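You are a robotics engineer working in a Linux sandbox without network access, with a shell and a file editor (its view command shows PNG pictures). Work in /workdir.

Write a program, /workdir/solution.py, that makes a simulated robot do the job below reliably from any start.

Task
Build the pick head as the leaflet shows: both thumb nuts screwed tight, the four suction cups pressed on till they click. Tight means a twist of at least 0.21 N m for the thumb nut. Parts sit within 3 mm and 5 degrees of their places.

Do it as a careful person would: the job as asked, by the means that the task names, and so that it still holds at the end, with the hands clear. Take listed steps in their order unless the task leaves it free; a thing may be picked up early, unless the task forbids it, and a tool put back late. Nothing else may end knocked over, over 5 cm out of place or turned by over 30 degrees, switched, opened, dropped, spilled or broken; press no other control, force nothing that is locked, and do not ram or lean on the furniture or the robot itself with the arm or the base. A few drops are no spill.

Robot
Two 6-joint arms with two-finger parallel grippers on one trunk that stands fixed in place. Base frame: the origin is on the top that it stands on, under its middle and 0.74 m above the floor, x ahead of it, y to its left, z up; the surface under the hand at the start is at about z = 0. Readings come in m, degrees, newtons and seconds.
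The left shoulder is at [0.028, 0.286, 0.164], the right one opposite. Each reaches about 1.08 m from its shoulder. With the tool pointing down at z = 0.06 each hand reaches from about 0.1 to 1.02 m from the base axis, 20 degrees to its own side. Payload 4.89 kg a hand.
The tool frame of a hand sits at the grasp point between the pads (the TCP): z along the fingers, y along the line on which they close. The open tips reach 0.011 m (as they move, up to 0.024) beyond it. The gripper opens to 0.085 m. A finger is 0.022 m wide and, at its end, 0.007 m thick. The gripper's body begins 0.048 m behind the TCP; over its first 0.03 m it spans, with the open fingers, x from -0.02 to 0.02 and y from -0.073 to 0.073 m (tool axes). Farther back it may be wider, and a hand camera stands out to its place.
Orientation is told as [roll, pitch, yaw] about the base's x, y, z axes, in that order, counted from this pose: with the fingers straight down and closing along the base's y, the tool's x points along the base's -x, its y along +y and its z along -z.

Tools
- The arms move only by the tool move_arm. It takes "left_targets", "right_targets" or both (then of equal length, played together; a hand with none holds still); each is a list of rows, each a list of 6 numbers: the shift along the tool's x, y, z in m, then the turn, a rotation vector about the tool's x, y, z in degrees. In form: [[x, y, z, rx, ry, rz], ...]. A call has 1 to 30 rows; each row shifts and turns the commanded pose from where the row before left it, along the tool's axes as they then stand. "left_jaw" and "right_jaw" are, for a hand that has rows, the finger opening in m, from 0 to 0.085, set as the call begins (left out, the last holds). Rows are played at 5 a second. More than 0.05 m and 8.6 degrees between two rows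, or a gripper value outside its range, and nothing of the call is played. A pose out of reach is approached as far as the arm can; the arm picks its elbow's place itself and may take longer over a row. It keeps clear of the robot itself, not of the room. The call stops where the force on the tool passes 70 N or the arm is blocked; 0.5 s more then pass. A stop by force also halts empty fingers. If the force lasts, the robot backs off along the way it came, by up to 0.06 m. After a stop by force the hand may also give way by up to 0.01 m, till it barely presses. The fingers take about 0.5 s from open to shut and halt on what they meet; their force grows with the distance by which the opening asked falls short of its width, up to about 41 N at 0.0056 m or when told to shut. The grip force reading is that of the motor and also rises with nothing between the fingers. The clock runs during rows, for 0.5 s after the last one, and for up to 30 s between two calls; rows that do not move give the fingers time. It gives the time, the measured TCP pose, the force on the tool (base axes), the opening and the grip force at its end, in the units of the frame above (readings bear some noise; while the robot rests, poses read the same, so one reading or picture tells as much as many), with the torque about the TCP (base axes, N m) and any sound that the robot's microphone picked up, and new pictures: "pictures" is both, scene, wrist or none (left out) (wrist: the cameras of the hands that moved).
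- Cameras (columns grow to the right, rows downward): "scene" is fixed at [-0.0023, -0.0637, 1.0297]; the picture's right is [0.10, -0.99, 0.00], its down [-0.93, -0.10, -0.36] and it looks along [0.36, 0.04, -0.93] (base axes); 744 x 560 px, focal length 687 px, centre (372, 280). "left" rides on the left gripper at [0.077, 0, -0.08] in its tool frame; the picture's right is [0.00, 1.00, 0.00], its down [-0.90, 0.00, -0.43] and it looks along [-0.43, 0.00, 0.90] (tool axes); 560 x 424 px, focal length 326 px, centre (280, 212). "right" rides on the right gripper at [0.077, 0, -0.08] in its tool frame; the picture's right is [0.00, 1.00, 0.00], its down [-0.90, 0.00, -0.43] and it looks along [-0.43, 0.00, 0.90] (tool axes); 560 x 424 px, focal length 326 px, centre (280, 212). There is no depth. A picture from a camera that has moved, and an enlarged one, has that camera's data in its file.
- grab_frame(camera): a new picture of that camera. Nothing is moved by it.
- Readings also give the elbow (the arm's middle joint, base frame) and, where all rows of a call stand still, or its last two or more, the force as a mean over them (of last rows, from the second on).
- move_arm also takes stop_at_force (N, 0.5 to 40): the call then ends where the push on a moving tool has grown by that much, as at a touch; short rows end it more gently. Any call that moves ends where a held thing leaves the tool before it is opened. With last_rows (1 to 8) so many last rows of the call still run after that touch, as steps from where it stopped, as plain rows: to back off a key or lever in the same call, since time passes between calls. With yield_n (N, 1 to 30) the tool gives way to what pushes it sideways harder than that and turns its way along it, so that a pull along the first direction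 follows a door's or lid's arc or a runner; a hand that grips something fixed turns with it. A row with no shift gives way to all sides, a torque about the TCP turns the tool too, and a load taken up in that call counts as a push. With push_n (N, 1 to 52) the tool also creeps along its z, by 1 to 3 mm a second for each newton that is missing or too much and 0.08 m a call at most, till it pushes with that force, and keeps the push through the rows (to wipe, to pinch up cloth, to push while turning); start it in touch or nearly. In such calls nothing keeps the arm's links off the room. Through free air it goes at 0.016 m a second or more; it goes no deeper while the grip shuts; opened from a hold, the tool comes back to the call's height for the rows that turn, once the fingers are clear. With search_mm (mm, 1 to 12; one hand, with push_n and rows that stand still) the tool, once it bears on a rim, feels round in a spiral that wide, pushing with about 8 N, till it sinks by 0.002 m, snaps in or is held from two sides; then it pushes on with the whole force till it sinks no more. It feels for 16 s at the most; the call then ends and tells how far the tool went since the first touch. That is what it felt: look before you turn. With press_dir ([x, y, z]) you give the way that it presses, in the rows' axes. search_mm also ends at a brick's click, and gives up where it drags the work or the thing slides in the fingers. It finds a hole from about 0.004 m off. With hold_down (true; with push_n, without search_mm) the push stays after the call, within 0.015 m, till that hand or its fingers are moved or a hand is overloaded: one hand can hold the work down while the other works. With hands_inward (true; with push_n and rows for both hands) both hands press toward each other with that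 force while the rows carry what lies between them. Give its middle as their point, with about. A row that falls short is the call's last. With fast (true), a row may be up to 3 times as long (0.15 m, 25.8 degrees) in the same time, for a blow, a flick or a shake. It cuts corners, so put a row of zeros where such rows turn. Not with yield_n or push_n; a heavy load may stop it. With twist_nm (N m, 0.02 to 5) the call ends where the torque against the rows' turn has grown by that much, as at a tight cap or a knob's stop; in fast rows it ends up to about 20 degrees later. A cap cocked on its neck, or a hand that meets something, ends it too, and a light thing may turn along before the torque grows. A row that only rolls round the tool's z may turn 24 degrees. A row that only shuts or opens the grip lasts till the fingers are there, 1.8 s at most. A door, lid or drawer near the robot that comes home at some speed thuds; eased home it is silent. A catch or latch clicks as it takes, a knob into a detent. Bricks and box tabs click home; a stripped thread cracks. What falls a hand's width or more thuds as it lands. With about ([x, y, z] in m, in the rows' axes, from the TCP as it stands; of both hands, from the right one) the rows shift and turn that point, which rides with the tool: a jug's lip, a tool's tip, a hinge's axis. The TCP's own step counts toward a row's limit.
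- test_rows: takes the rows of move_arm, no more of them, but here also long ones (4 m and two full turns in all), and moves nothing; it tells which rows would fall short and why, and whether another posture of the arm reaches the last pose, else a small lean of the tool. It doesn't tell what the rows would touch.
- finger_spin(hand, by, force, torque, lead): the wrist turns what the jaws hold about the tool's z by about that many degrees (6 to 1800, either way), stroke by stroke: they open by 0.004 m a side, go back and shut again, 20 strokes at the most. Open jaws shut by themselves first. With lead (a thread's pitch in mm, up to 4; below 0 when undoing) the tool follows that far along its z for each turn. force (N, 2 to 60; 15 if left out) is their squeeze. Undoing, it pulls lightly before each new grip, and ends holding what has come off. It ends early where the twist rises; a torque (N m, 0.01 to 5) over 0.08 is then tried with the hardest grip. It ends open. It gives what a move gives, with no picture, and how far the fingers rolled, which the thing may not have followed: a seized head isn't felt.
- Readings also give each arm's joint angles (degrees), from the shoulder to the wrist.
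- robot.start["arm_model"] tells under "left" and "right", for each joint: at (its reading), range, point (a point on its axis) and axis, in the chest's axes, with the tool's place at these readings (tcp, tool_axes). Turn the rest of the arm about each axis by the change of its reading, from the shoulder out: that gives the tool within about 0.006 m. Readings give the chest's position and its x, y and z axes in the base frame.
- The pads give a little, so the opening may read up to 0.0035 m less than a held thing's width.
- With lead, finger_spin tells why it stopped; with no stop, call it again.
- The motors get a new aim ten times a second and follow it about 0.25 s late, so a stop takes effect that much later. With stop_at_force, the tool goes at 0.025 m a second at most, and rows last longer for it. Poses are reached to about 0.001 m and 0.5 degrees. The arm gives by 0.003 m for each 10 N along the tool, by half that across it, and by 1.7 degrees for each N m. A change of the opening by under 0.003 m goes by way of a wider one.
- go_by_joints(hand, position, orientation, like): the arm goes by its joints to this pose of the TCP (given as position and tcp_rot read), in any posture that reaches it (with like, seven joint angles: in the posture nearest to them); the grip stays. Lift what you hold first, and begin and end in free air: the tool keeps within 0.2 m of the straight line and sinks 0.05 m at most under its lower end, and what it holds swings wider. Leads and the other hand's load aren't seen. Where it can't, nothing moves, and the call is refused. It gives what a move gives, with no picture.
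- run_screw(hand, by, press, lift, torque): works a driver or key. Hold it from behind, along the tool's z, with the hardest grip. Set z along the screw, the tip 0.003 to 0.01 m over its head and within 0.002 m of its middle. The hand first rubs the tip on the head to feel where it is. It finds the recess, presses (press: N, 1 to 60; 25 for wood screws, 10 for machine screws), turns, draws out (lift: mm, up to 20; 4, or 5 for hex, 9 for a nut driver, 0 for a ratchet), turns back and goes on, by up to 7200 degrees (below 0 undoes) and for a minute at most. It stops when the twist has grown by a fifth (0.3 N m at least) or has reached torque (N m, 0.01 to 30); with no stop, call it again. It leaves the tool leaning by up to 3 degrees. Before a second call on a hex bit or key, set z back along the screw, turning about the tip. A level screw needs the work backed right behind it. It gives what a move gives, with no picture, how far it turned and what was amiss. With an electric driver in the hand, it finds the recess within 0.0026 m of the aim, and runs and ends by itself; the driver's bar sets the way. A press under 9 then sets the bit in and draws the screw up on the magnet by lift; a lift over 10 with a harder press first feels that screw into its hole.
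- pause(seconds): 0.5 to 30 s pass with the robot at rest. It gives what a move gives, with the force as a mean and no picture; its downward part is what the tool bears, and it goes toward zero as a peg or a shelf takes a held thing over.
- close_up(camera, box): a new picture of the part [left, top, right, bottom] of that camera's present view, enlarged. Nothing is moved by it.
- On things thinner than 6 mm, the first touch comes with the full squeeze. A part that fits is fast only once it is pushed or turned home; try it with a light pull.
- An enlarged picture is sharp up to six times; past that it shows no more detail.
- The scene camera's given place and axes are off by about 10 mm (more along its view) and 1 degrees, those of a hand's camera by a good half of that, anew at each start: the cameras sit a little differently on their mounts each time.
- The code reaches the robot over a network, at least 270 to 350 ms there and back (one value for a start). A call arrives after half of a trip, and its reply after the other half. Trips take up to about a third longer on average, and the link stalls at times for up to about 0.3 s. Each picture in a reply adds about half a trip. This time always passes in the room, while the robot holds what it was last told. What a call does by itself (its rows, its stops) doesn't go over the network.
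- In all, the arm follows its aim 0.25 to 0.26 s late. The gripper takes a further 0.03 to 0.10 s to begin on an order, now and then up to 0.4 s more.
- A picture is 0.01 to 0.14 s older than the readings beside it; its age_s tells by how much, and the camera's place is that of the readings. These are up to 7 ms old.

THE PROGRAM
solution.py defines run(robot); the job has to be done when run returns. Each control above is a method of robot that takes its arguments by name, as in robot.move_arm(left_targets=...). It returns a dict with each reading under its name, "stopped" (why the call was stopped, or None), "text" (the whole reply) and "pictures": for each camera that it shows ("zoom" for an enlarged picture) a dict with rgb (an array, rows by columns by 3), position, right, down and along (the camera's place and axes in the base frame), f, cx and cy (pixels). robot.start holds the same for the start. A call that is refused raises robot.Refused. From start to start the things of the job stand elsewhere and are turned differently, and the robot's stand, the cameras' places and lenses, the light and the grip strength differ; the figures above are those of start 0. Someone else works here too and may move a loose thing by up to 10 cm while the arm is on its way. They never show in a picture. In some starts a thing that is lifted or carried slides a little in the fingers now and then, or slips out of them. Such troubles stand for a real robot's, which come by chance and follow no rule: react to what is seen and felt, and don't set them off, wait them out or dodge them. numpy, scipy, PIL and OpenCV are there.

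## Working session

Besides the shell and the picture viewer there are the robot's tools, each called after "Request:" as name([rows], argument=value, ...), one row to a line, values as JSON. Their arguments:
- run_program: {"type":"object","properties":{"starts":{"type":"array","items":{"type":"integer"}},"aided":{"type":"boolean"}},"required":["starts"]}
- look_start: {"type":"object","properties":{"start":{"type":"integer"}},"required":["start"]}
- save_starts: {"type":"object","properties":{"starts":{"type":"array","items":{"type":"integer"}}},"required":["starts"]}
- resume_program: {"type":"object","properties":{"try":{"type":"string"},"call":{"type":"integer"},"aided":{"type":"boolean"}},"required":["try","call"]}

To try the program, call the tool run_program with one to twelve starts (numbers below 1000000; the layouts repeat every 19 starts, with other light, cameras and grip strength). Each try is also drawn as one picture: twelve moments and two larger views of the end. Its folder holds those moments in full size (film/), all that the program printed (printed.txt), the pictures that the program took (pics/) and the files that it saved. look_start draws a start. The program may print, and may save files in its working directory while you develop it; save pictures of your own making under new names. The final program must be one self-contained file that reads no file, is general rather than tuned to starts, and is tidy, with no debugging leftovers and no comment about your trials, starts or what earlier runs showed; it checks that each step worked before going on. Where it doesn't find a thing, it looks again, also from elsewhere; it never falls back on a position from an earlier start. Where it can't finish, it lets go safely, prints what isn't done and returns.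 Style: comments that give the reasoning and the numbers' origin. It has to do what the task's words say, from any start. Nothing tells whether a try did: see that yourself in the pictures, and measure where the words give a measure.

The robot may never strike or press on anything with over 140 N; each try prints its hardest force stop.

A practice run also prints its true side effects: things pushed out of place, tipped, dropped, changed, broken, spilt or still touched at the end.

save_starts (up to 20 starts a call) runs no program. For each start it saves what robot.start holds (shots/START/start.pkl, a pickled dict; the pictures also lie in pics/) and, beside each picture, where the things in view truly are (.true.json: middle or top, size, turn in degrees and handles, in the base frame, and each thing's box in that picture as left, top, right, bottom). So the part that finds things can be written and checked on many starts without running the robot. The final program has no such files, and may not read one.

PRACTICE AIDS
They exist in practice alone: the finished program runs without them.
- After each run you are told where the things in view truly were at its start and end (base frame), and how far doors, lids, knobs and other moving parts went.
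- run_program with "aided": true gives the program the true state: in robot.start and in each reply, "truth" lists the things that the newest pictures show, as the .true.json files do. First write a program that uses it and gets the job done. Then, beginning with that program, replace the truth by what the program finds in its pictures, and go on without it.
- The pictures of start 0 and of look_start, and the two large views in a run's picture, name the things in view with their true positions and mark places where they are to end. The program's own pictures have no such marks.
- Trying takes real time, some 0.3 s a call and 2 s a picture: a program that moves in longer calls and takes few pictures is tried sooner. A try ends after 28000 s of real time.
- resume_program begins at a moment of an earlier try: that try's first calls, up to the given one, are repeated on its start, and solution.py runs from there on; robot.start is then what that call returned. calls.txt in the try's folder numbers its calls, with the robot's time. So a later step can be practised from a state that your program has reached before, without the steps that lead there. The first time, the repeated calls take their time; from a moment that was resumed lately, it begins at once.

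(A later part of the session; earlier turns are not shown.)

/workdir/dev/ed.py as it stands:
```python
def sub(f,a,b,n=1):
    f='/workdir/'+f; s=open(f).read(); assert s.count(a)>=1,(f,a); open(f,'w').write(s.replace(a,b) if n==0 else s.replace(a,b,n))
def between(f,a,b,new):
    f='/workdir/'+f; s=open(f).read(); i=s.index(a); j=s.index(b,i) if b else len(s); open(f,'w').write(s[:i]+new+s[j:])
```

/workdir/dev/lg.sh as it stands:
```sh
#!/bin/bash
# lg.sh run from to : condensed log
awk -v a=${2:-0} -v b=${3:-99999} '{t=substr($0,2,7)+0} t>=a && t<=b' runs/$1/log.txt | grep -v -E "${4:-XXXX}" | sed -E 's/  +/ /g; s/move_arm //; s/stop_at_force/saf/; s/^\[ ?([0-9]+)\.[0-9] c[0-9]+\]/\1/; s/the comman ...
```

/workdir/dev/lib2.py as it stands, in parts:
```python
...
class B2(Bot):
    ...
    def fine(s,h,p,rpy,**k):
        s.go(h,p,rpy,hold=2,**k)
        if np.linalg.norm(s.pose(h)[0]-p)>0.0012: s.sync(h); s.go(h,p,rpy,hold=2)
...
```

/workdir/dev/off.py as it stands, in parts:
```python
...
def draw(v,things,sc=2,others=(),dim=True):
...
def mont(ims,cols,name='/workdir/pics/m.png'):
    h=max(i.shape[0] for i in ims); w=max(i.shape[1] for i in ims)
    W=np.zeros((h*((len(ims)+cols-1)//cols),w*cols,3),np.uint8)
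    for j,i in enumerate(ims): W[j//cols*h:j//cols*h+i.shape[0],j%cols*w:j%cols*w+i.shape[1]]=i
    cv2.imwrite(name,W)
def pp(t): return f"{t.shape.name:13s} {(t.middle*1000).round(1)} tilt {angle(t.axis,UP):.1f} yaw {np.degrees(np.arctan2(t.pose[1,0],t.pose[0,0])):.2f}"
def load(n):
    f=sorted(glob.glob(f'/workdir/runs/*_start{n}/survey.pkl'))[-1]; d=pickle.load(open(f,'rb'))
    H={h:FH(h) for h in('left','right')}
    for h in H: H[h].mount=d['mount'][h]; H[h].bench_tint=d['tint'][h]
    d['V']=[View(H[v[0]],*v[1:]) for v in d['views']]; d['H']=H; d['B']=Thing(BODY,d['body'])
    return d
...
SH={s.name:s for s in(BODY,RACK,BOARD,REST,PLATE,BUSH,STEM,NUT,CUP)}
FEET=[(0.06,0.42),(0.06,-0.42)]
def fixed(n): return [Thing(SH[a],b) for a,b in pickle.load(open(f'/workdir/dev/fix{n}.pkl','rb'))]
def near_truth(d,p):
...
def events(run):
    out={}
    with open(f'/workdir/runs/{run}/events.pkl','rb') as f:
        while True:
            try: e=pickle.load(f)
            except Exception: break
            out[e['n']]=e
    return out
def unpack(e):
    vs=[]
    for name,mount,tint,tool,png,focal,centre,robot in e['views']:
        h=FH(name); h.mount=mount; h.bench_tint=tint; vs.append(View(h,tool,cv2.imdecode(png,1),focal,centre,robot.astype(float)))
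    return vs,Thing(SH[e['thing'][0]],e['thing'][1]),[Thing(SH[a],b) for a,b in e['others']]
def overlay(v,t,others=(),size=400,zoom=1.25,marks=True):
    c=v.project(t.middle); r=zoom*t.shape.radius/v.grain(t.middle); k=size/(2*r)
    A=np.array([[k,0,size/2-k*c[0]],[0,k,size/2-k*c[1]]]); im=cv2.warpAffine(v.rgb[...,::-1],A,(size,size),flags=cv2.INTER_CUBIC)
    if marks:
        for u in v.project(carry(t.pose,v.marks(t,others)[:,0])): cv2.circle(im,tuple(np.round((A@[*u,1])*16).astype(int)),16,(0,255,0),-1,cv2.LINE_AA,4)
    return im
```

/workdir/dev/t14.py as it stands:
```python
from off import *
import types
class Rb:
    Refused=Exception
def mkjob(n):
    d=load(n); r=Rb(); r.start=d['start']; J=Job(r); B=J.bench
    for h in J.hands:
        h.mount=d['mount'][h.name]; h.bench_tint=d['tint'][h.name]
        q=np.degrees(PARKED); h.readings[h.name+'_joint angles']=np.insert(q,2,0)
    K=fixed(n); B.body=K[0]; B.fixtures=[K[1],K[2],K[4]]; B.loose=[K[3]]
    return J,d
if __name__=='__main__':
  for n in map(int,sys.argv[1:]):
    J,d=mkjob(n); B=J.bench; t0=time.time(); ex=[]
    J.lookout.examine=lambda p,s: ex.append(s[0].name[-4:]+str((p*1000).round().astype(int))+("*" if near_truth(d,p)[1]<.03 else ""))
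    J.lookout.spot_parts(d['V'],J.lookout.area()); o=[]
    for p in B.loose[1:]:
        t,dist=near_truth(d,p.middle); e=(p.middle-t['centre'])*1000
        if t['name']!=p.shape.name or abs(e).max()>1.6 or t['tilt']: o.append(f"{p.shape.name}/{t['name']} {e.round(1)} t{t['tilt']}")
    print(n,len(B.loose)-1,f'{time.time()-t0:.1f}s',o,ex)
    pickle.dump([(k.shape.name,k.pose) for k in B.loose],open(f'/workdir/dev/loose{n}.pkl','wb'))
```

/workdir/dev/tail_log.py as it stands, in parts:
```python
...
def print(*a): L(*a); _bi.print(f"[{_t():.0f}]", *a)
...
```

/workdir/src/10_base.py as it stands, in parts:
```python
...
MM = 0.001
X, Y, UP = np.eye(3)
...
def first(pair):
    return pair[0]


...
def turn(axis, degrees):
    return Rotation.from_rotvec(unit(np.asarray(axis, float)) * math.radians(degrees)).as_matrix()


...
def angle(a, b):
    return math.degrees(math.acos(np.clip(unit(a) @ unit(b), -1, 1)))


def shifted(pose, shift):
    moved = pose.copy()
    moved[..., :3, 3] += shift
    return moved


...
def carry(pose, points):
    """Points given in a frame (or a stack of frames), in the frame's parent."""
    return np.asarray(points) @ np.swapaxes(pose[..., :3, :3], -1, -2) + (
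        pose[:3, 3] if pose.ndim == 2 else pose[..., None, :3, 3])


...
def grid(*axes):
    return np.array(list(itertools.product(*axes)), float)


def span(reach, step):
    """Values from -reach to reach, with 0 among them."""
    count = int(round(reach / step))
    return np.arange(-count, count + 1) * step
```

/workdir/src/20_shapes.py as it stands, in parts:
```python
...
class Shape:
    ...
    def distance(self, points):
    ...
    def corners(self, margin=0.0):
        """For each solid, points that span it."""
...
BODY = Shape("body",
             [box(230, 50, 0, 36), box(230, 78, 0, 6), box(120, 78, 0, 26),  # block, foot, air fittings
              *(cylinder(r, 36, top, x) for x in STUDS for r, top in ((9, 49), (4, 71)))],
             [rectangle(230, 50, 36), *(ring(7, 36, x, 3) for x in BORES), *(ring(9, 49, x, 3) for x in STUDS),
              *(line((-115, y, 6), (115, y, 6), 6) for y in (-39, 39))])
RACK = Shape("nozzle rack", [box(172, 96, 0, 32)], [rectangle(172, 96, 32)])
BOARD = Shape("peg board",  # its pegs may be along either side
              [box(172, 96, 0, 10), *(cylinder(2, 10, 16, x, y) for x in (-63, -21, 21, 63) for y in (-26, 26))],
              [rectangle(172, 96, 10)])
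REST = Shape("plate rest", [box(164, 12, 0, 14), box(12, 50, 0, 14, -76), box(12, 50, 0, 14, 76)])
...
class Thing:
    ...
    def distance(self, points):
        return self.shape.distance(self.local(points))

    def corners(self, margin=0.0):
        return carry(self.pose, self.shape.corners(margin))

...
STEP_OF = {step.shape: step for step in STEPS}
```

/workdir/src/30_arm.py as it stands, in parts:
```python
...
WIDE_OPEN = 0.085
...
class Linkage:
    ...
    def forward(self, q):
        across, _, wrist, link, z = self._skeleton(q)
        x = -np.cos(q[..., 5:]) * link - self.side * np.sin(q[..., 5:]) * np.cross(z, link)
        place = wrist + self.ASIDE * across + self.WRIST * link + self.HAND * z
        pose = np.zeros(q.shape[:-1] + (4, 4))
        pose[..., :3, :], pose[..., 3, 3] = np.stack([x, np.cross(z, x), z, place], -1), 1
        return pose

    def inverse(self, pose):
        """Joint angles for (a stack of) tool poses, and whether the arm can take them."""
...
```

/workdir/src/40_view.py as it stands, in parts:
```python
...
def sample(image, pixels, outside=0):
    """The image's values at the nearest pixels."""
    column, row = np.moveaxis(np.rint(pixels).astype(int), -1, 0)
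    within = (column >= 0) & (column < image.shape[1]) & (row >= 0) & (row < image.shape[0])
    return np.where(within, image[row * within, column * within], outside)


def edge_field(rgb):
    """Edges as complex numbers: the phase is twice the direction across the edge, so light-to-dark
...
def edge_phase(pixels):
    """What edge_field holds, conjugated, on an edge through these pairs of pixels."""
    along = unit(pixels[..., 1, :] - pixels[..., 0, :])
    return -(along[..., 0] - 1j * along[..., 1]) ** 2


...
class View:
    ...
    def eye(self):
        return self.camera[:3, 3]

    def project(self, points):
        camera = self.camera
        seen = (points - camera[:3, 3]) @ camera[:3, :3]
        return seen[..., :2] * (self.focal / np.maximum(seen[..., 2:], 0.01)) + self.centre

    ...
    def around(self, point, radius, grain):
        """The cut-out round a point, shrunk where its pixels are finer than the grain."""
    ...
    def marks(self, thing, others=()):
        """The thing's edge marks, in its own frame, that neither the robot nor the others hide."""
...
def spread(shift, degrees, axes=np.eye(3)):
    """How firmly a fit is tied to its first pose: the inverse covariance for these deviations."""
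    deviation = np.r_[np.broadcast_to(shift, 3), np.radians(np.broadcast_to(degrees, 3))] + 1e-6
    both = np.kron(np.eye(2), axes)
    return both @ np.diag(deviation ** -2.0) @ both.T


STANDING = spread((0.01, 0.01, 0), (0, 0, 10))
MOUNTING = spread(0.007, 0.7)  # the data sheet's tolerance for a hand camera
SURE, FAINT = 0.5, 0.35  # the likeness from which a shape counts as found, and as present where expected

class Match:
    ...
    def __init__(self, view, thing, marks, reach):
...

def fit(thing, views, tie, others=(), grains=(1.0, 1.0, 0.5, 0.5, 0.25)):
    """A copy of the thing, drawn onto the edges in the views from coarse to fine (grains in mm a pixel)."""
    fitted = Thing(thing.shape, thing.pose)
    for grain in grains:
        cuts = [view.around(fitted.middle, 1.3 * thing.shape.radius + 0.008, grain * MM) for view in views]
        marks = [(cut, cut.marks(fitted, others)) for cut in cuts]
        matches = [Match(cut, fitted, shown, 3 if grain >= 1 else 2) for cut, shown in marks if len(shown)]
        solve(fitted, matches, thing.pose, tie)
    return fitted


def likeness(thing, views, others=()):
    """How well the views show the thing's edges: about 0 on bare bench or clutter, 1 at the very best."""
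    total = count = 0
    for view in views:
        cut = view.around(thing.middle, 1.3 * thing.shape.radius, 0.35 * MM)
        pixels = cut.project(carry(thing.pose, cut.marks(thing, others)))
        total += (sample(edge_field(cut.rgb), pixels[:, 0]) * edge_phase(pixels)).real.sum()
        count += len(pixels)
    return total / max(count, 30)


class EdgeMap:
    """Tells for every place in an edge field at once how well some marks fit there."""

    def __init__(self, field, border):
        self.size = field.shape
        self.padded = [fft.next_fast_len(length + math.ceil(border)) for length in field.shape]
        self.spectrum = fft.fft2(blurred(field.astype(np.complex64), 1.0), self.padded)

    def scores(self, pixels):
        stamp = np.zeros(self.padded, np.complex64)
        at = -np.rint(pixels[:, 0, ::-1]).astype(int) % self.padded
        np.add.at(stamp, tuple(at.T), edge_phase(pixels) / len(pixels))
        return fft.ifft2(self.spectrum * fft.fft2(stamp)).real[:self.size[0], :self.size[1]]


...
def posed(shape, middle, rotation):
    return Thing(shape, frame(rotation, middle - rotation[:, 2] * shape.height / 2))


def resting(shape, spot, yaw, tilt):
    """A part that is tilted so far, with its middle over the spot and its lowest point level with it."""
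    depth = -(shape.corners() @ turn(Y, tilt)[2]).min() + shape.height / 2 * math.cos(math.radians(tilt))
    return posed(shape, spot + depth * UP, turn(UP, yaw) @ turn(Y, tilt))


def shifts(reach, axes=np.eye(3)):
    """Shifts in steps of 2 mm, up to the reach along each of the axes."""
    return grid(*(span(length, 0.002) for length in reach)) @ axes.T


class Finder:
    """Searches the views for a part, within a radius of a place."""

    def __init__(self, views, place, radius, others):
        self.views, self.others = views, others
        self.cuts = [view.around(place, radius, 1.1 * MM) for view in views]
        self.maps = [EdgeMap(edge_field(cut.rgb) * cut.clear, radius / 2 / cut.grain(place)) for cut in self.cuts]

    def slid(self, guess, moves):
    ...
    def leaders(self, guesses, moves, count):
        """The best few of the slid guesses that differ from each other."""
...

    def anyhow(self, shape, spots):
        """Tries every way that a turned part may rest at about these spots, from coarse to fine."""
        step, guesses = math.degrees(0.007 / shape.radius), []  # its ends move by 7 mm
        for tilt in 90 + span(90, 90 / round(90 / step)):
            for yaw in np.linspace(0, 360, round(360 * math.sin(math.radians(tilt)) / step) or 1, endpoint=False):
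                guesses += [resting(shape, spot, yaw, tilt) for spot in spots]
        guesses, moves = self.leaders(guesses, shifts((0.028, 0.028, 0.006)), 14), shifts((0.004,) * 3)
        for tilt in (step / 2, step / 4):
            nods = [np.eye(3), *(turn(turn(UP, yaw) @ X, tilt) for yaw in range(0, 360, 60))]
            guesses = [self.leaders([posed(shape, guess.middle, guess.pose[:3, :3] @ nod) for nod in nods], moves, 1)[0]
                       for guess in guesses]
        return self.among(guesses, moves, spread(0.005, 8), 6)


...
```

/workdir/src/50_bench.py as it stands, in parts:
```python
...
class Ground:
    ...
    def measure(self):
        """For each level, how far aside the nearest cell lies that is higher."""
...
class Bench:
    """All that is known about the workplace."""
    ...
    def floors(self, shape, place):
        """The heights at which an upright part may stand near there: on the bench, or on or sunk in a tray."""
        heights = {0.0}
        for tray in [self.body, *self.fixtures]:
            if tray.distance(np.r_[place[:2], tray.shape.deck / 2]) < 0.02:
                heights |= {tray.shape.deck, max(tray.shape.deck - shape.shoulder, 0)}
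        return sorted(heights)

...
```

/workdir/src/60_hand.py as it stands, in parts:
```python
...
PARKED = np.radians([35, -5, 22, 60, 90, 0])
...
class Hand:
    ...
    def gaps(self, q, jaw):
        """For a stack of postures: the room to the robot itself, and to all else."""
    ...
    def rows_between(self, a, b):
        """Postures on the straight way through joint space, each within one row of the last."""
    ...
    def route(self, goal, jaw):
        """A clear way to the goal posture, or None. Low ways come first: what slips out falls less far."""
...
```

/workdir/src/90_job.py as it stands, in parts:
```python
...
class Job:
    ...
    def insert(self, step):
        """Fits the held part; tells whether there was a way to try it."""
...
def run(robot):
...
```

```bash
cd /workdir/dev && cat > /tmp/e.py <<'E'
import sys; sys.path.insert(0,'/workdir/dev')
from ed import *
f='src/40_view.py'
sub(f,'''def fit(thing, views, tie, others=(), grains=(1.0, 1.0, 0.5, 0.5, 0.25)):
    """A copy of the thing, drawn onto the edges in the views from coarse to fine (grains in mm a pixel)."""''','''def fit(thing, views, tie, others=(), grains=COARSE + FINE):
    """A copy of the thing, drawn onto the edges in the views from coarse to fine."""''')
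sub(f,'''SURE, FAINT = 0.5, 0.35''','''COARSE, FINE = (1.0, 1.0), (0.5, 0.5, 0.25)  # a fit's passes, in mm a pixel; each pulls from 2 to 3 pixels off
SURE, FAINT = 0.5, 0.35''')
between(f,'def likeness(','class EdgeMap','''def likeness(thing, views, others=()):
    """How well the views show the thing's edges: about 0 on bare bench or clutter, 1 at the very best."""
    total = count = 0
    for view in views:
        cut = view.around(thing.middle, 1.3 * thing.shape.radius, 0.35 * MM)
        pixels = cut.project(carry(thing.pose, cut.marks(thing, others)))
        total += (sample(edge_field(cut.rgb), pixels[:, 0]) * edge_phase(pixels)).real.sum()
        count += len(pixels)
    return total / max(count, 70)  # a few marks fit somewhere by chance; every shape has over 100


def likeliest(things, views, others):
    return max(((likeness(thing, views, others), thing) for thing in things), key=first)


''')
between(f,'def shifts(','class Finder','''def shifts(reach, axes=np.eye(3), step=0.002):
    """Shifts up to the reach along each of the axes."""
    return grid(*(span(length, step) for length in reach)) @ axes.T


''')
sub(f,'''    def __init__(self, views, place, radius, others):
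        self.views, self.others = views, others
        self.cuts = [view.around(place, radius, 1.1 * MM) for view in views]''','''    def __init__(self, views, place, radius, others, grain=1.1 * MM):
        self.views, self.others = views, others
        self.cuts = [view.around(place, radius, grain) for view in views]''')
between(f,'    def anyhow(',None,'''    def at_rest(self, shape, spots, reach):
        """Tries the ways that a turned part rests on a level floor, within reach of these spots."""
        attitudes = [(0, 0), (0, 180), *((yaw, STEP_OF[shape].lie) for yaw in range(0, 360, 8))]
        guesses = [resting(shape, spot, *attitude) for spot in spots for attitude in attitudes]
        fits = [settle(guess, self.views, self.others) for guess in self.leaders(guesses, shifts((reach, reach, 0)), 5)]
        return likeliest(fits, self.views, self.others)

    def askew(self, shape, spots):
        """Tries every attitude of a turned part that leans on something at about these spots, from coarse to fine."""
        step, guesses = math.degrees(0.007 / shape.radius), []  # its ends move by 7 mm
        for tilt in 90 + span(90, 90 / round(90 / step)):
            for yaw in np.linspace(0, 360, round(360 * math.sin(math.radians(tilt)) / step) or 1, endpoint=False):
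                guesses += [resting(shape, spot + 0.005 * UP, yaw, tilt) for spot in spots]
        guesses, moves = self.leaders(guesses, shifts((0.024, 0.024, 0.006)), 14), shifts((0.004,) * 3)
        for tilt in (step / 2, step / 4):
            nods = [np.eye(3), *(turn(turn(UP, yaw) @ X, tilt) for yaw in range(0, 360, 60))]
            guesses = [self.leaders([posed(shape, guess.middle, guess.pose[:3, :3] @ nod) for nod in nods], moves, 1)[0]
                       for guess in guesses]
        fits = [settle(fit(guess, self.views, LEANING, self.others), self.views, self.others, LEANING)
                for guess in self.leaders(guesses, moves, 6)]
        return likeliest(fits, self.views, self.others)


def settle(thing, views, others, tie=STANDING):
    """A copy of the thing, slid by up to 4 mm and turned a little to where it suits the edges best.

    Unlike a coarse fit, this isn't led astray by the highlights on steel.
    """
    finder = Finder(views, thing.middle, 1.2 * thing.shape.radius + 0.006, others, 0.5 * MM)
    yaws = span(6, 2) if angle(thing.axis, UP) % 180 > 2 else [0]
    guesses = [posed(thing.shape, thing.middle, turn(UP, yaw) @ thing.pose[:3, :3]) for yaw in yaws]
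    return fit(finder.leaders(guesses, shifts((0.004, 0.004, 0), step=0.5 * MM), 1)[0], views, tie, others, FINE)


def confirm(thing, views, others):
    """Tells whether the views show a resting thing about where it is thought to be; if so, corrects its pose."""
    near = fit(thing, views, STANDING, others, FINE)
    like, fitted = likeliest([near, fit(thing, views, STANDING, others)], views, others)
    # Less proof is needed for a thing being just where it was than for its having moved.
    if like < (FAINT if math.dist(fitted.middle, thing.middle) < 0.0015 else SURE):
        return False
    thing.pose = fitted.pose
    return True
''')
sub(f,'MOUNTING = spread(','LEANING = spread(0.005, 8)\nMOUNTING = spread(')
E
python3 /tmp/e.py; cat > t34.py <<'E'
from off import *
cases=pickle.load(open('cases.pkl','rb')); lab=pickle.load(open('lab.pkl','rb')); T=[0,0]
sel=[int(a) for a in sys.argv[1:]] or lab
for i in sel:
    place,pose=lab[i]
    vs,t,oth=unpack(cases[i][2]); shape=t.shape; F=Finder(vs,place,.07,oth)
    B=Bench([]); B.body=[o for o in oth if o.shape is BODY][0]; B.fixtures=[o for o in oth if o.shape in(RACK,BOARD,REST)]
    t0=time.time(); a=F.at_rest(shape,[np.r_[place[:2],z] for z in B.floors(shape,place)],.028); t1=time.time()
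    top = max([0, *(thing.corners()[..., 2].max() for thing in oth if thing.distance(place) < 0.02)]); spots = [np.r_[place[:2], z] for z in np.arange(0, top + 0.001, 0.012) if -0.06 < z - place[2] < 0.015]
    b=F.askew(shape,spots); T[0]+=t1-t0; T[1]+=time.time()-t1
    def s(x):
        if pose is None: return f'n{x[0]:.2f}'
        r=Thing(shape,pose); return ('+' if math.dist(r.middle,x[1].middle)<.0015 and angle(r.axis,x[1].axis)<4 else '-')+f'{x[0]:.2f}'
    print(i,shape.name[-4:].strip(),s(a),s(b),end=' | ',flush=True)
print(T)
E
OMP_NUM_THREADS=1 timeout 570 python3 t34.py
```

```text
0 stem +0.58 +0.60 | 1 bush +0.90 +0.91 | 2 bush +0.86 +0.87 | 3 stem +0.69 +0.68 | 4 stem +0.68 +0.67 | 5 stem n0.16 n0.38 | 6 stem n0.15 n0.39 | 7 stem n0.15 n0.33 | 8 stem +0.63 +0.65 | 9 stem +0.69 +0.68 | 10 stem +0.64 -0.27 | 11 stem n0.15 n0.36 | 12 stem n0.25 n0.35 | 13 stem +0.65 +0.66 | 14 stem +0.59 +0.66 | 15 bush +0.81 +0.81 | 16 bush +0.93 +0.93 | 27 stem n0.17 n0.36 | 28 stem +0.59 +0.62 | 29 stem +0.41 -0.28 | 30 stem +0.61 +0.61 | 31 stem +0.44 -0.23 | 32 stem n0.17 n0.21 | 33 stem +0.59 +0.58 | 34 stem n0.49 n0.36 | 35 stem n0.20 n0.37 | 36 stem +0.57 -0.47 | 37 stem n0.16 n0.38 | 38 stem n0.21 n0.31 | 39 stem +0.60 +0.59 | 40 stem +0.64 +0.64 | 41 stem +0.65 +0.65 | 42 bush +0.90 +0.91 | 43 stem +0.60 +0.61 | 44 bush +0.72 +0.72 | 45 bush +0.67 +0.70 | 46 bush +0.79 +0.79 | 47 bush +0.78 +0.78 | 48 bush +0.89 +0.90 | 49 bush +0.82 +0.82 | 50 stem +0.56 +0.59 | 51 stem +0.61 +0.61 | 52 stem -0.28 +0.47 | 53 stem +0.54 +0.59 | 54 nut +0.59 +0.68 | 55 cup +0.73 -0.48 | 56 cup +0.72 -0.50 | 57 cup +0.62 -0.47 | 58 cup +0.74 -0.50 | 59 cup n0.49 n0.68 | 60 cup -0.46 -0.50 | 61 cup +0.70 +0.69 | 62 cup +0.69 -0.49 | 63 stem +0.67 +0.67 | 64 bush n0.31 n0.33 | 65 bush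 +0.80 +0.82 | 66 bush +0.82 +0.82 | 67 bush +0.78 +0.78 | 68 bush n0.22 n0.29 | 69 bush +0.79 +0.79 | 70 bush +0.81 +0.82 | 71 stem +0.60 +0.61 | 72 stem +0.57 +0.58 | 73 stem +0.59 -0.31 | 74 stem n0.18 n0.31 | 75 stem n0.14 n0.28 | 76 stem n0.18 n0.30 | 77 stem n0.17 n0.35 | 78 stem +0.59 +0.63 | 79 stem n0.17 n0.31 | 80 stem n0.18 n0.32 | 81 stem n0.18 n0.36 | 82 stem n0.19 n0.35 | 83 stem +0.56 -0.37 | [54.98738098144531, 249.49301481246948]
```

```bash
cd /workdir/dev && cat > /tmp/e.py <<'E'
import sys; sys.path.insert(0,'/workdir/dev')
from ed import *
f='src/40_view.py'
between(f,'    def at_rest(','def confirm(','''    def at_rest(self, shape, spots, reach):
        """Tries the ways that a turned part rests on a level floor, within reach of these spots."""
        attitudes = [(0, 0), (0, 180), *((yaw, STEP_OF[shape].lie) for yaw in range(0, 360, 8))]
        guesses = [resting(shape, spot, *attitude) for spot in spots for attitude in attitudes]
        fits = [settle(guess, self.views, self.others) for guess in self.leaders(guesses, shifts((reach, reach, 0)), 5)]
        return likeliest(fits, self.views, self.others)

    def askew(self, shape, spots):
        """Tries every attitude of a turned part that leans on something at about these spots.

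        Each tilt sends its own leaders on: seen end-on, a part would fit any round blob better at first.
        """
        step, fits = math.degrees(0.006 / shape.radius), []  # its ends move by 6 mm
        for tilt in 90 + span(90, 90 / round(90 / step)):
            yaws = np.linspace(0, 360, round(360 * math.sin(math.radians(tilt)) / step) or 1, endpoint=False)
            guesses = [resting(shape, spot + 0.005 * UP, yaw, tilt) for spot in spots for yaw in yaws]
            for guess in self.leaders(guesses, shifts((0.024, 0.024, 0.006)), 1 + (abs(tilt - 90) < 45)):
                guess, = self.leaders(nods(guess, step / 2), shifts((0.004,) * 3), 1)
                fits.append(settle_askew(guess, self.views, self.others, step / 4))
        return likeliest(fits, self.views, self.others)


def nods(part, degrees):
    """The part as it is, and tipped so far in six directions."""
    turns = [np.eye(3), *(turn(turn(UP, yaw) @ X, degrees) for yaw in range(0, 360, 60))]
    return [posed(part.shape, part.middle, part.pose[:3, :3] @ nod) for nod in turns]


def settle(part, views, others):
    """A copy of the part, slid by up to 4 mm and turned a little on its floor to where it suits the edges best.

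    Unlike a coarse fit, this isn't led astray by the highlights on steel.
    """
    finder = Finder(views, part.middle, part.shape.radius + 0.008, others, 0.5 * MM)
    yaws = span(6, 2) if angle(part.axis, UP) % 180 > 2 else [0]
    guesses = [posed(part.shape, part.middle, turn(UP, yaw) @ part.pose[:3, :3]) for yaw in yaws]
    return fit(finder.leaders(guesses, shifts((0.004, 0.004, 0), step=0.5 * MM), 1)[0], views, STANDING, others, FINE)


def settle_askew(part, views, others, degrees):
    """The same for a part that may also lie higher or lower and be tipped by about that much."""
    finder = Finder(views, part.middle, part.shape.radius + 0.008, others, 0.5 * MM)
    for tip in (degrees, degrees / 2):
        part, = finder.leaders(nods(part, tip), shifts((0.003,) * 3, step=0.6 * MM), 1)
    return fit(part, views, spread(0.002, 4), others, FINE)


''')
sub(f,'LEANING = spread(0.005, 8)\n','')
E
python3 /tmp/e.py; OMP_NUM_THREADS=1 timeout 570 python3 t34.py 0 3 5 10 14 28 36 50 52 73 83 78 54 55 56 57 58 59 62 44 45 65 75 76 81 64
```

```text
0 stem +0.58 +0.60 | 3 stem +0.69 +0.68 | 5 stem n0.16 n0.32 | 10 stem +0.64 +0.64 | 14 stem +0.59 +0.67 | 28 stem +0.59 +0.62 | 36 stem +0.57 +0.58 | 50 stem +0.56 +0.56 | 52 stem -0.27 +0.58 | 73 stem +0.59 +0.58 | 83 stem +0.56 +0.59 | 78 stem +0.58 +0.63 | 54 nut +0.59 +0.68 | 55 cup +0.73 +0.74 | 56 cup +0.72 +0.73 | 57 cup +0.62 -0.51 | 58 cup +0.74 +0.75 | 59 cup n0.42 n0.68 | 62 cup +0.69 -0.44 | 44 bush +0.72 +0.72 | 45 bush +0.67 +0.69 | 65 bush +0.80 +0.82 | 75 stem n0.16 n0.29 | 76 stem n0.18 n0.28 | 81 stem n0.18 n0.38 | 64 bush n0.29 n0.34 | [16.55117654800415, 112.8992989063263]
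```

```bash
cd /workdir/dev && cat > t35.py <<'E'
from off import *
cases=pickle.load(open('cases.pkl','rb')); lab=pickle.load(open('lab.pkl','rb')); ims=[]
for i in (59,57,62):
    place,pose=lab[i]
    vs,t,oth=unpack(cases[i][2]); shape=t.shape; F=Finder(vs,place,.07,oth)
    top = max([0, *(thing.corners()[..., 2].max() for thing in oth if thing.distance(place) < 0.02)]); spots = [np.r_[place[:2], z] for z in np.arange(0, top + 0.001, 0.012) if -0.06 < z - place[2] < 0.015]
    l,r=F.askew(shape,spots); print(i,l,pp(r),[len(v.marks(r,oth)) for v in vs]); ims+=[overlay(v,r,oth,260,2) for v in vs]
E=events('016_start26'); vs,t,o=unpack(E[73]); t0=Thing(BODY,E[73]['start'])
print(likeness(t0,vs,o),likeness(t,vs,o),likeness(fit(t0,vs,STANDING,o,FINE),vs,o),len(vs[0].marks(t,o)))
mont(ims,6); mont([draw(vs[0],[t0],1,o),draw(vs[0],[t],1,o)],2,'/workdir/pics/m2.png')
a=cv2.imread('/workdir/pics/m.png'); b=cv2.imread('/workdir/pics/m2.png'); mont([a,cv2.resize(b,None,fx=1.39,fy=1.39)],1)
E
OMP_NUM_THREADS=1 timeout 570 python3 t35.py; cd ..; dev/lg.sh 016_start26 1000 9999 'head pan|guess' | tail -22
```

```text
59 0.6776439355268578 suction cup   [201.7 -90.2  25.4] tilt 97.0 yaw 177.95 [14, 87]
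57 0.5060152904069554 suction cup   [ 162.9 -142.1    3.5] tilt 19.5 yaw 49.78 [91, 65]
62 0.4382770403758818 suction cup   [ 238.1 -316.7    3.8] tilt 139.4 yaw 32.95 [115, 85]
0.5794444102217261 0.5962672601892899 0.5913704059029231 65
1029 #86 search stem [269.7 179.5 25.5] t151.2 L0.33
1029 examine [273. 138. 40.]
1043 #87 search stem [268.7 136.7 27. ] t152.0 L0.33
1043 examine [270. 222. 40.]
1058 #88 search stem [269.4 221.2 26.8] t148.8 L0.36
1058 examine [270. 261. 40.]
1074 #89 search stem [269.5 263.1 26.8] t148.3 L0.34
1074 search_all
1176 spot_parts
1176 examine [183. 204. 18.]
1196 #90 search stem [180.3 200. 9.4] t103.3 L0.33
1196 examine [270. 219. 40.]
1196 examine [348. 384. 28.]
1196 examine [270. 261. 40.]
1196 examine [267. 177. 40.]
1196 search_all
1196 spot_parts
1196 stopped: no nozzle stem is to be found
1196 finish
1196 stopped: there is no clear way to park the right arm
1196 not done: 1 x nozzle stem to fit, 1 x keeper plate to fit, 2 x thumb nut to fit, 4 x suction cup to fit
1196 fitted 7 real 2424 cpu 780 calls 523
```

View /workdir/pics/m.png

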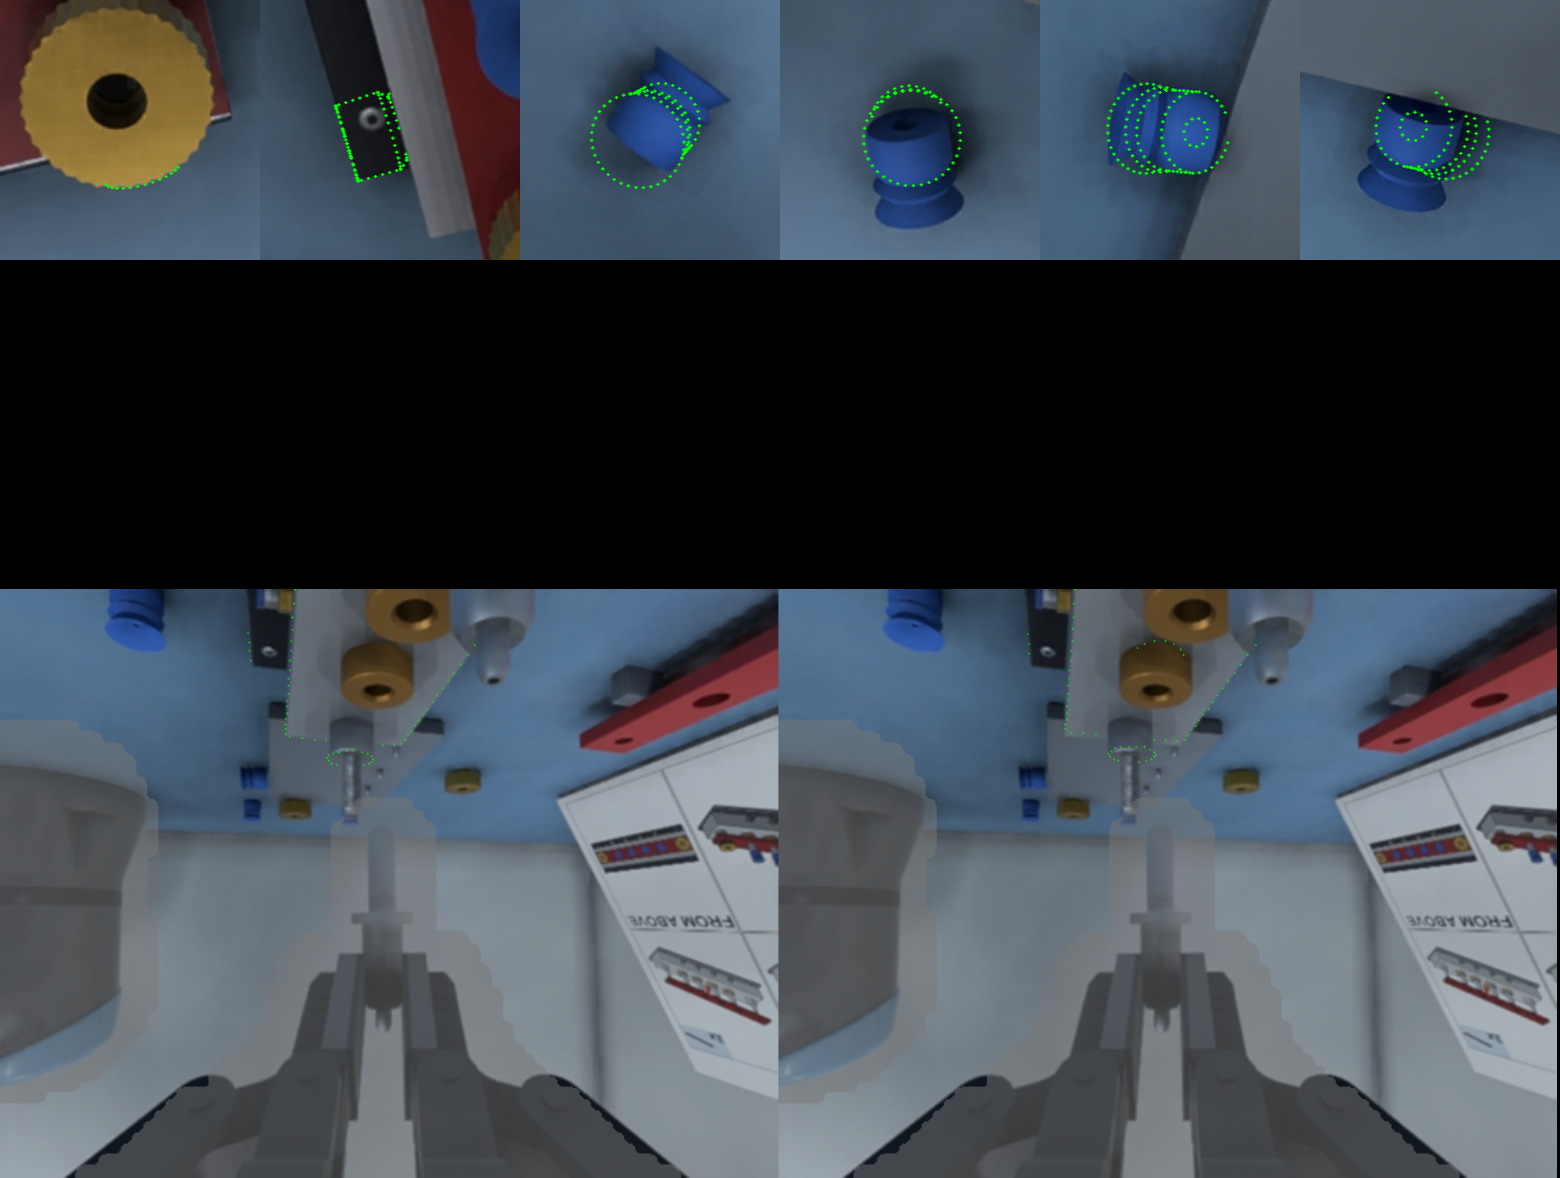

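```bash
cd /workdir/dev && ls ../runs/016_start26/*.pkl; cat t22.py | head -30; ls ../shots | head -30
```

```text
../runs/016_start26/events.pkl
../runs/016_start26/state199.pkl
../runs/016_start26/state297.pkl
../runs/016_start26/state365.pkl
../runs/016_start26/state444.pkl
../runs/016_start26/state599.pkl
../runs/016_start26/state671.pkl
../runs/016_start26/state771.pkl
../runs/016_start26/state804.pkl
from t14 import *
exec(open('mc.py').read().split('res=[]')[0].split('\n',2)[2])
def why(hand,poses,width,but):
    bench,linkage=hand.bench,hand.linkage
    ok=np.isfinite(lean_flaw(poses,width)); poses=poses[ok]; out=[f'lean {ok.sum()}']
    if not len(poses): return out
    q,able=linkage.inverse(np.array([poses,shifted(poses,HOVER*UP)])); able=able.all(0)
    g=np.minimum(*[bench.gap(carry_spheres(shifted(poses,h*UP),grip_spheres(width,width+.004)),but) for h in(0,.015)])>.0012
    og,hg=hand.gaps(q[1],WIDE_OPEN); og=np.minimum(og,linkage.own_gap(q[0],width)); ag=bench.gap(np.concatenate(linkage.spheres(q[0])[1:],-2))
    f=lambda m:''.join('#' if x else '.' for x in m)
    return out+['\n   able ',f(able),'\n   grip ',f(g),'\n   own  ',f(og>.005),'\n   hover',f(hg>0),'\n   arm  ',f(ag>.008)]
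if __name__=='__main__':
    J,d=mkjob(0); B=J.bench; ALL=[Thing(SH[a],b) for a,b in pickle.load(open(f'/workdir/dev/loose0.pkl','rb'))]; B.loose=ALL; B.ground.carve(d['V'],B.things())
    B.loose=[p for p in ALL if p.shape is CUP]
    t=rest(CUP,[.42,.12],0,180); B.loose.append(t); T=resting_places(B,CUP,t.middle)[1]
    G=[g for g in grips(CUP) if abs(angle(g.pose[:3,2],UP)-45)<1 and g.pose[0,2]>0]; print(len(G),T[0][:3,3])
    g=min(G,key=lambda g:abs(g.flaw-11)); print(g)
    for h in J.hands:
        print('pick',*why(h,spun(CUP,[t.pose])@g.pose,g.width,t)); print('place',*why(h,spun(CUP,T[:8])@g.pose,g.width,t))
0
1
10
11
12
13
14
15
16
17
18
2
3
4
5
6
7
8
9
```

```bash
cd /workdir/dev && cat >> off.py <<'E'
def fromstate(run,t):
    import os
    d=pickle.load(open(f'/workdir/runs/{run}/state{t}.pkl','rb')); n=int(run.split('start')[1])%19
    class Rb: Refused=Exception
    r=Rb(); r.start=pickle.load(open(f'/workdir/shots/{n}/start.pkl','rb')); J=Job(r); B=J.bench; J.hands[0].readings.update(d['readings'])
    for h in J.hands: h.aim=h.pose
    T=[[Thing(SH[a],b) for a,b in ts] for ts in d['things']]; B.body=T[0][0]; B.fixtures,B.loose,B.fitted=T[1:]; B.ground.height=d['h'].astype(float); B.ground.measure()
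    return J
def setq(h,q):
    h.readings[h.name+'_joint angles']=np.insert(np.degrees(q),2,0); h.aim=h.linkage.forward(q)
E
cat > t36.py <<'E'
from off import *
J=fromstate('016_start26',804); E=events('016_start26'); vs,t,o=unpack(E[90]); v=vs[1]
h=[x for x in J.hands if x.name==v.hand.name][0]; q,a=h.linkage.inverse(v.tool); setq(h,q); setq(h.other,PARKED)
print(h.name,np.degrees(q),v.tool[:3,3],h.gaps(q[None],WIDE_OPEN),h.gaps(PARKED[None],WIDE_OPEN),J.bench.ground.sides)
print(h.route(PARKED,WIDE_OPEN) is None)
for z in (0,.05,.1,.2):
    qq,a=h.linkage.inverse(shifted(v.tool,z*UP)); print(z,a,np.degrees(qq),h.gaps(qq[None],WIDE_OPEN))
p=h.rows_between(q,PARKED); print(*h.gaps(p,WIDE_OPEN),sep='\n')
E
OMP_NUM_THREADS=1 python3 t36.py; tail -5 ../runs/016_start26/calls.txt | cut -c1-200
```

```text
right [  66.1474   28.6686   85.7674  109.9714   89.427  -173.971 ] [0.1946 0.2219 0.1259] (array([0.0917]), array([0.0787])) (array([0.1055]), array([0.016])) (np.float64(-0.501), np.float64(0.501))
False
0 True [  66.1474   28.6686   85.7674  109.9714   89.427  -173.971 ] (array([0.0917]), array([0.0787]))
0.05 True [  66.1474   26.2193   81.6884  103.4431   89.427  -173.971 ] (array([0.1013]), array([0.1476]))
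0.1 True [  66.1474   24.4958   76.6846   96.7159   89.427  -173.971 ] (array([0.1062]), array([0.164]))
0.2 True [  66.1474   23.4806   63.4588   82.4748   89.427  -173.971 ] (array([0.1062]), array([0.1763]))
[0.0998 0.1061 0.1061 0.1061 0.106  0.106  0.106  0.106  0.106  0.1059 0.0831 0.0653 0.0531 0.0372 0.0318 0.0386 0.0484 0.0586 0.0665 0.0685 0.08   0.0954 0.097  0.0998 0.1036 0.1055 0.1055]
[0.1279 0.1478 0.1693 0.1751 0.1718 0.1631 0.1545 0.1459 0.1375 0.1291 0.1209 0.1128 0.1048 0.0971 0.0894 0.082  0.0748 0.0677 0.0609 0.0544 0.0481 0.042  0.0363 0.0308 0.0255 0.0206 0.016 ]
519 1191.6 s grab_frame
520 1192.2 s close_up
521 1196.1 s move_arm
522 1196.4 s grab_frame
523 1197.0 s close_up
```

```bash
cd /workdir && ls runs/016_start26/film runs/016_start26/pics | tail -8; cat runs/016_start26/pics/523*.json | head -c 900; echo; tail -12 runs/016_start26/log.txt | cut -c1-260; grep -c . runs/016_start26/log.txt; python3 -c "
import pickle; d=pickle.load(open('shots/7/start.pkl','rb')); print(d['arm_model']['right']['range'])"
```

```text
572_right.json
572_right.png
573_zoom.json
573_zoom.png
575_right.json
575_right.png
576_zoom.json
576_zoom.png
{"position": [0.2172, 0.1301, 0.2196], "right": [-0.8649, 0.5019, -0.0034], "down": [0.432, 0.748, 0.5039], "along": [0.2554, 0.4343, -0.8638], "f": 748.3, "cx": 282.3, "cy": 201.7, "age_s": 0.075}
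[1196.1 c523]   #90 search stem [180.3 200.    9.4] t103.3 L0.33
[1196.1 c523] examine [270. 219.  40.]
[1196.1 c523] examine [348. 384.  28.]
[1196.1 c523] examine [270. 261.  40.]
[1196.1 c523] examine [267. 177.  40.]
[1196.1 c523] search_all
[1196.1 c523] spot_parts
[1196.1 c523] stopped: no nozzle stem is to be found
[1196.1 c523] finish
[1196.1 c523] stopped: there is no clear way to park the right arm
[1196.1 c523] not done: 1 x nozzle stem to fit, 1 x keeper plate to fit, 2 x thumb nut to fit, 4 x suction cup to fit
[1196.1 c523] fitted 7 real 2424 cpu 780 calls 523
541
[[-170.0, 170.0], [-95.0, 112.0], [0.0, 0.0], [2.0, 164.0], [-66.0, 273.0], [-170.0, 170.0], [-175.0, 175.0]]
```

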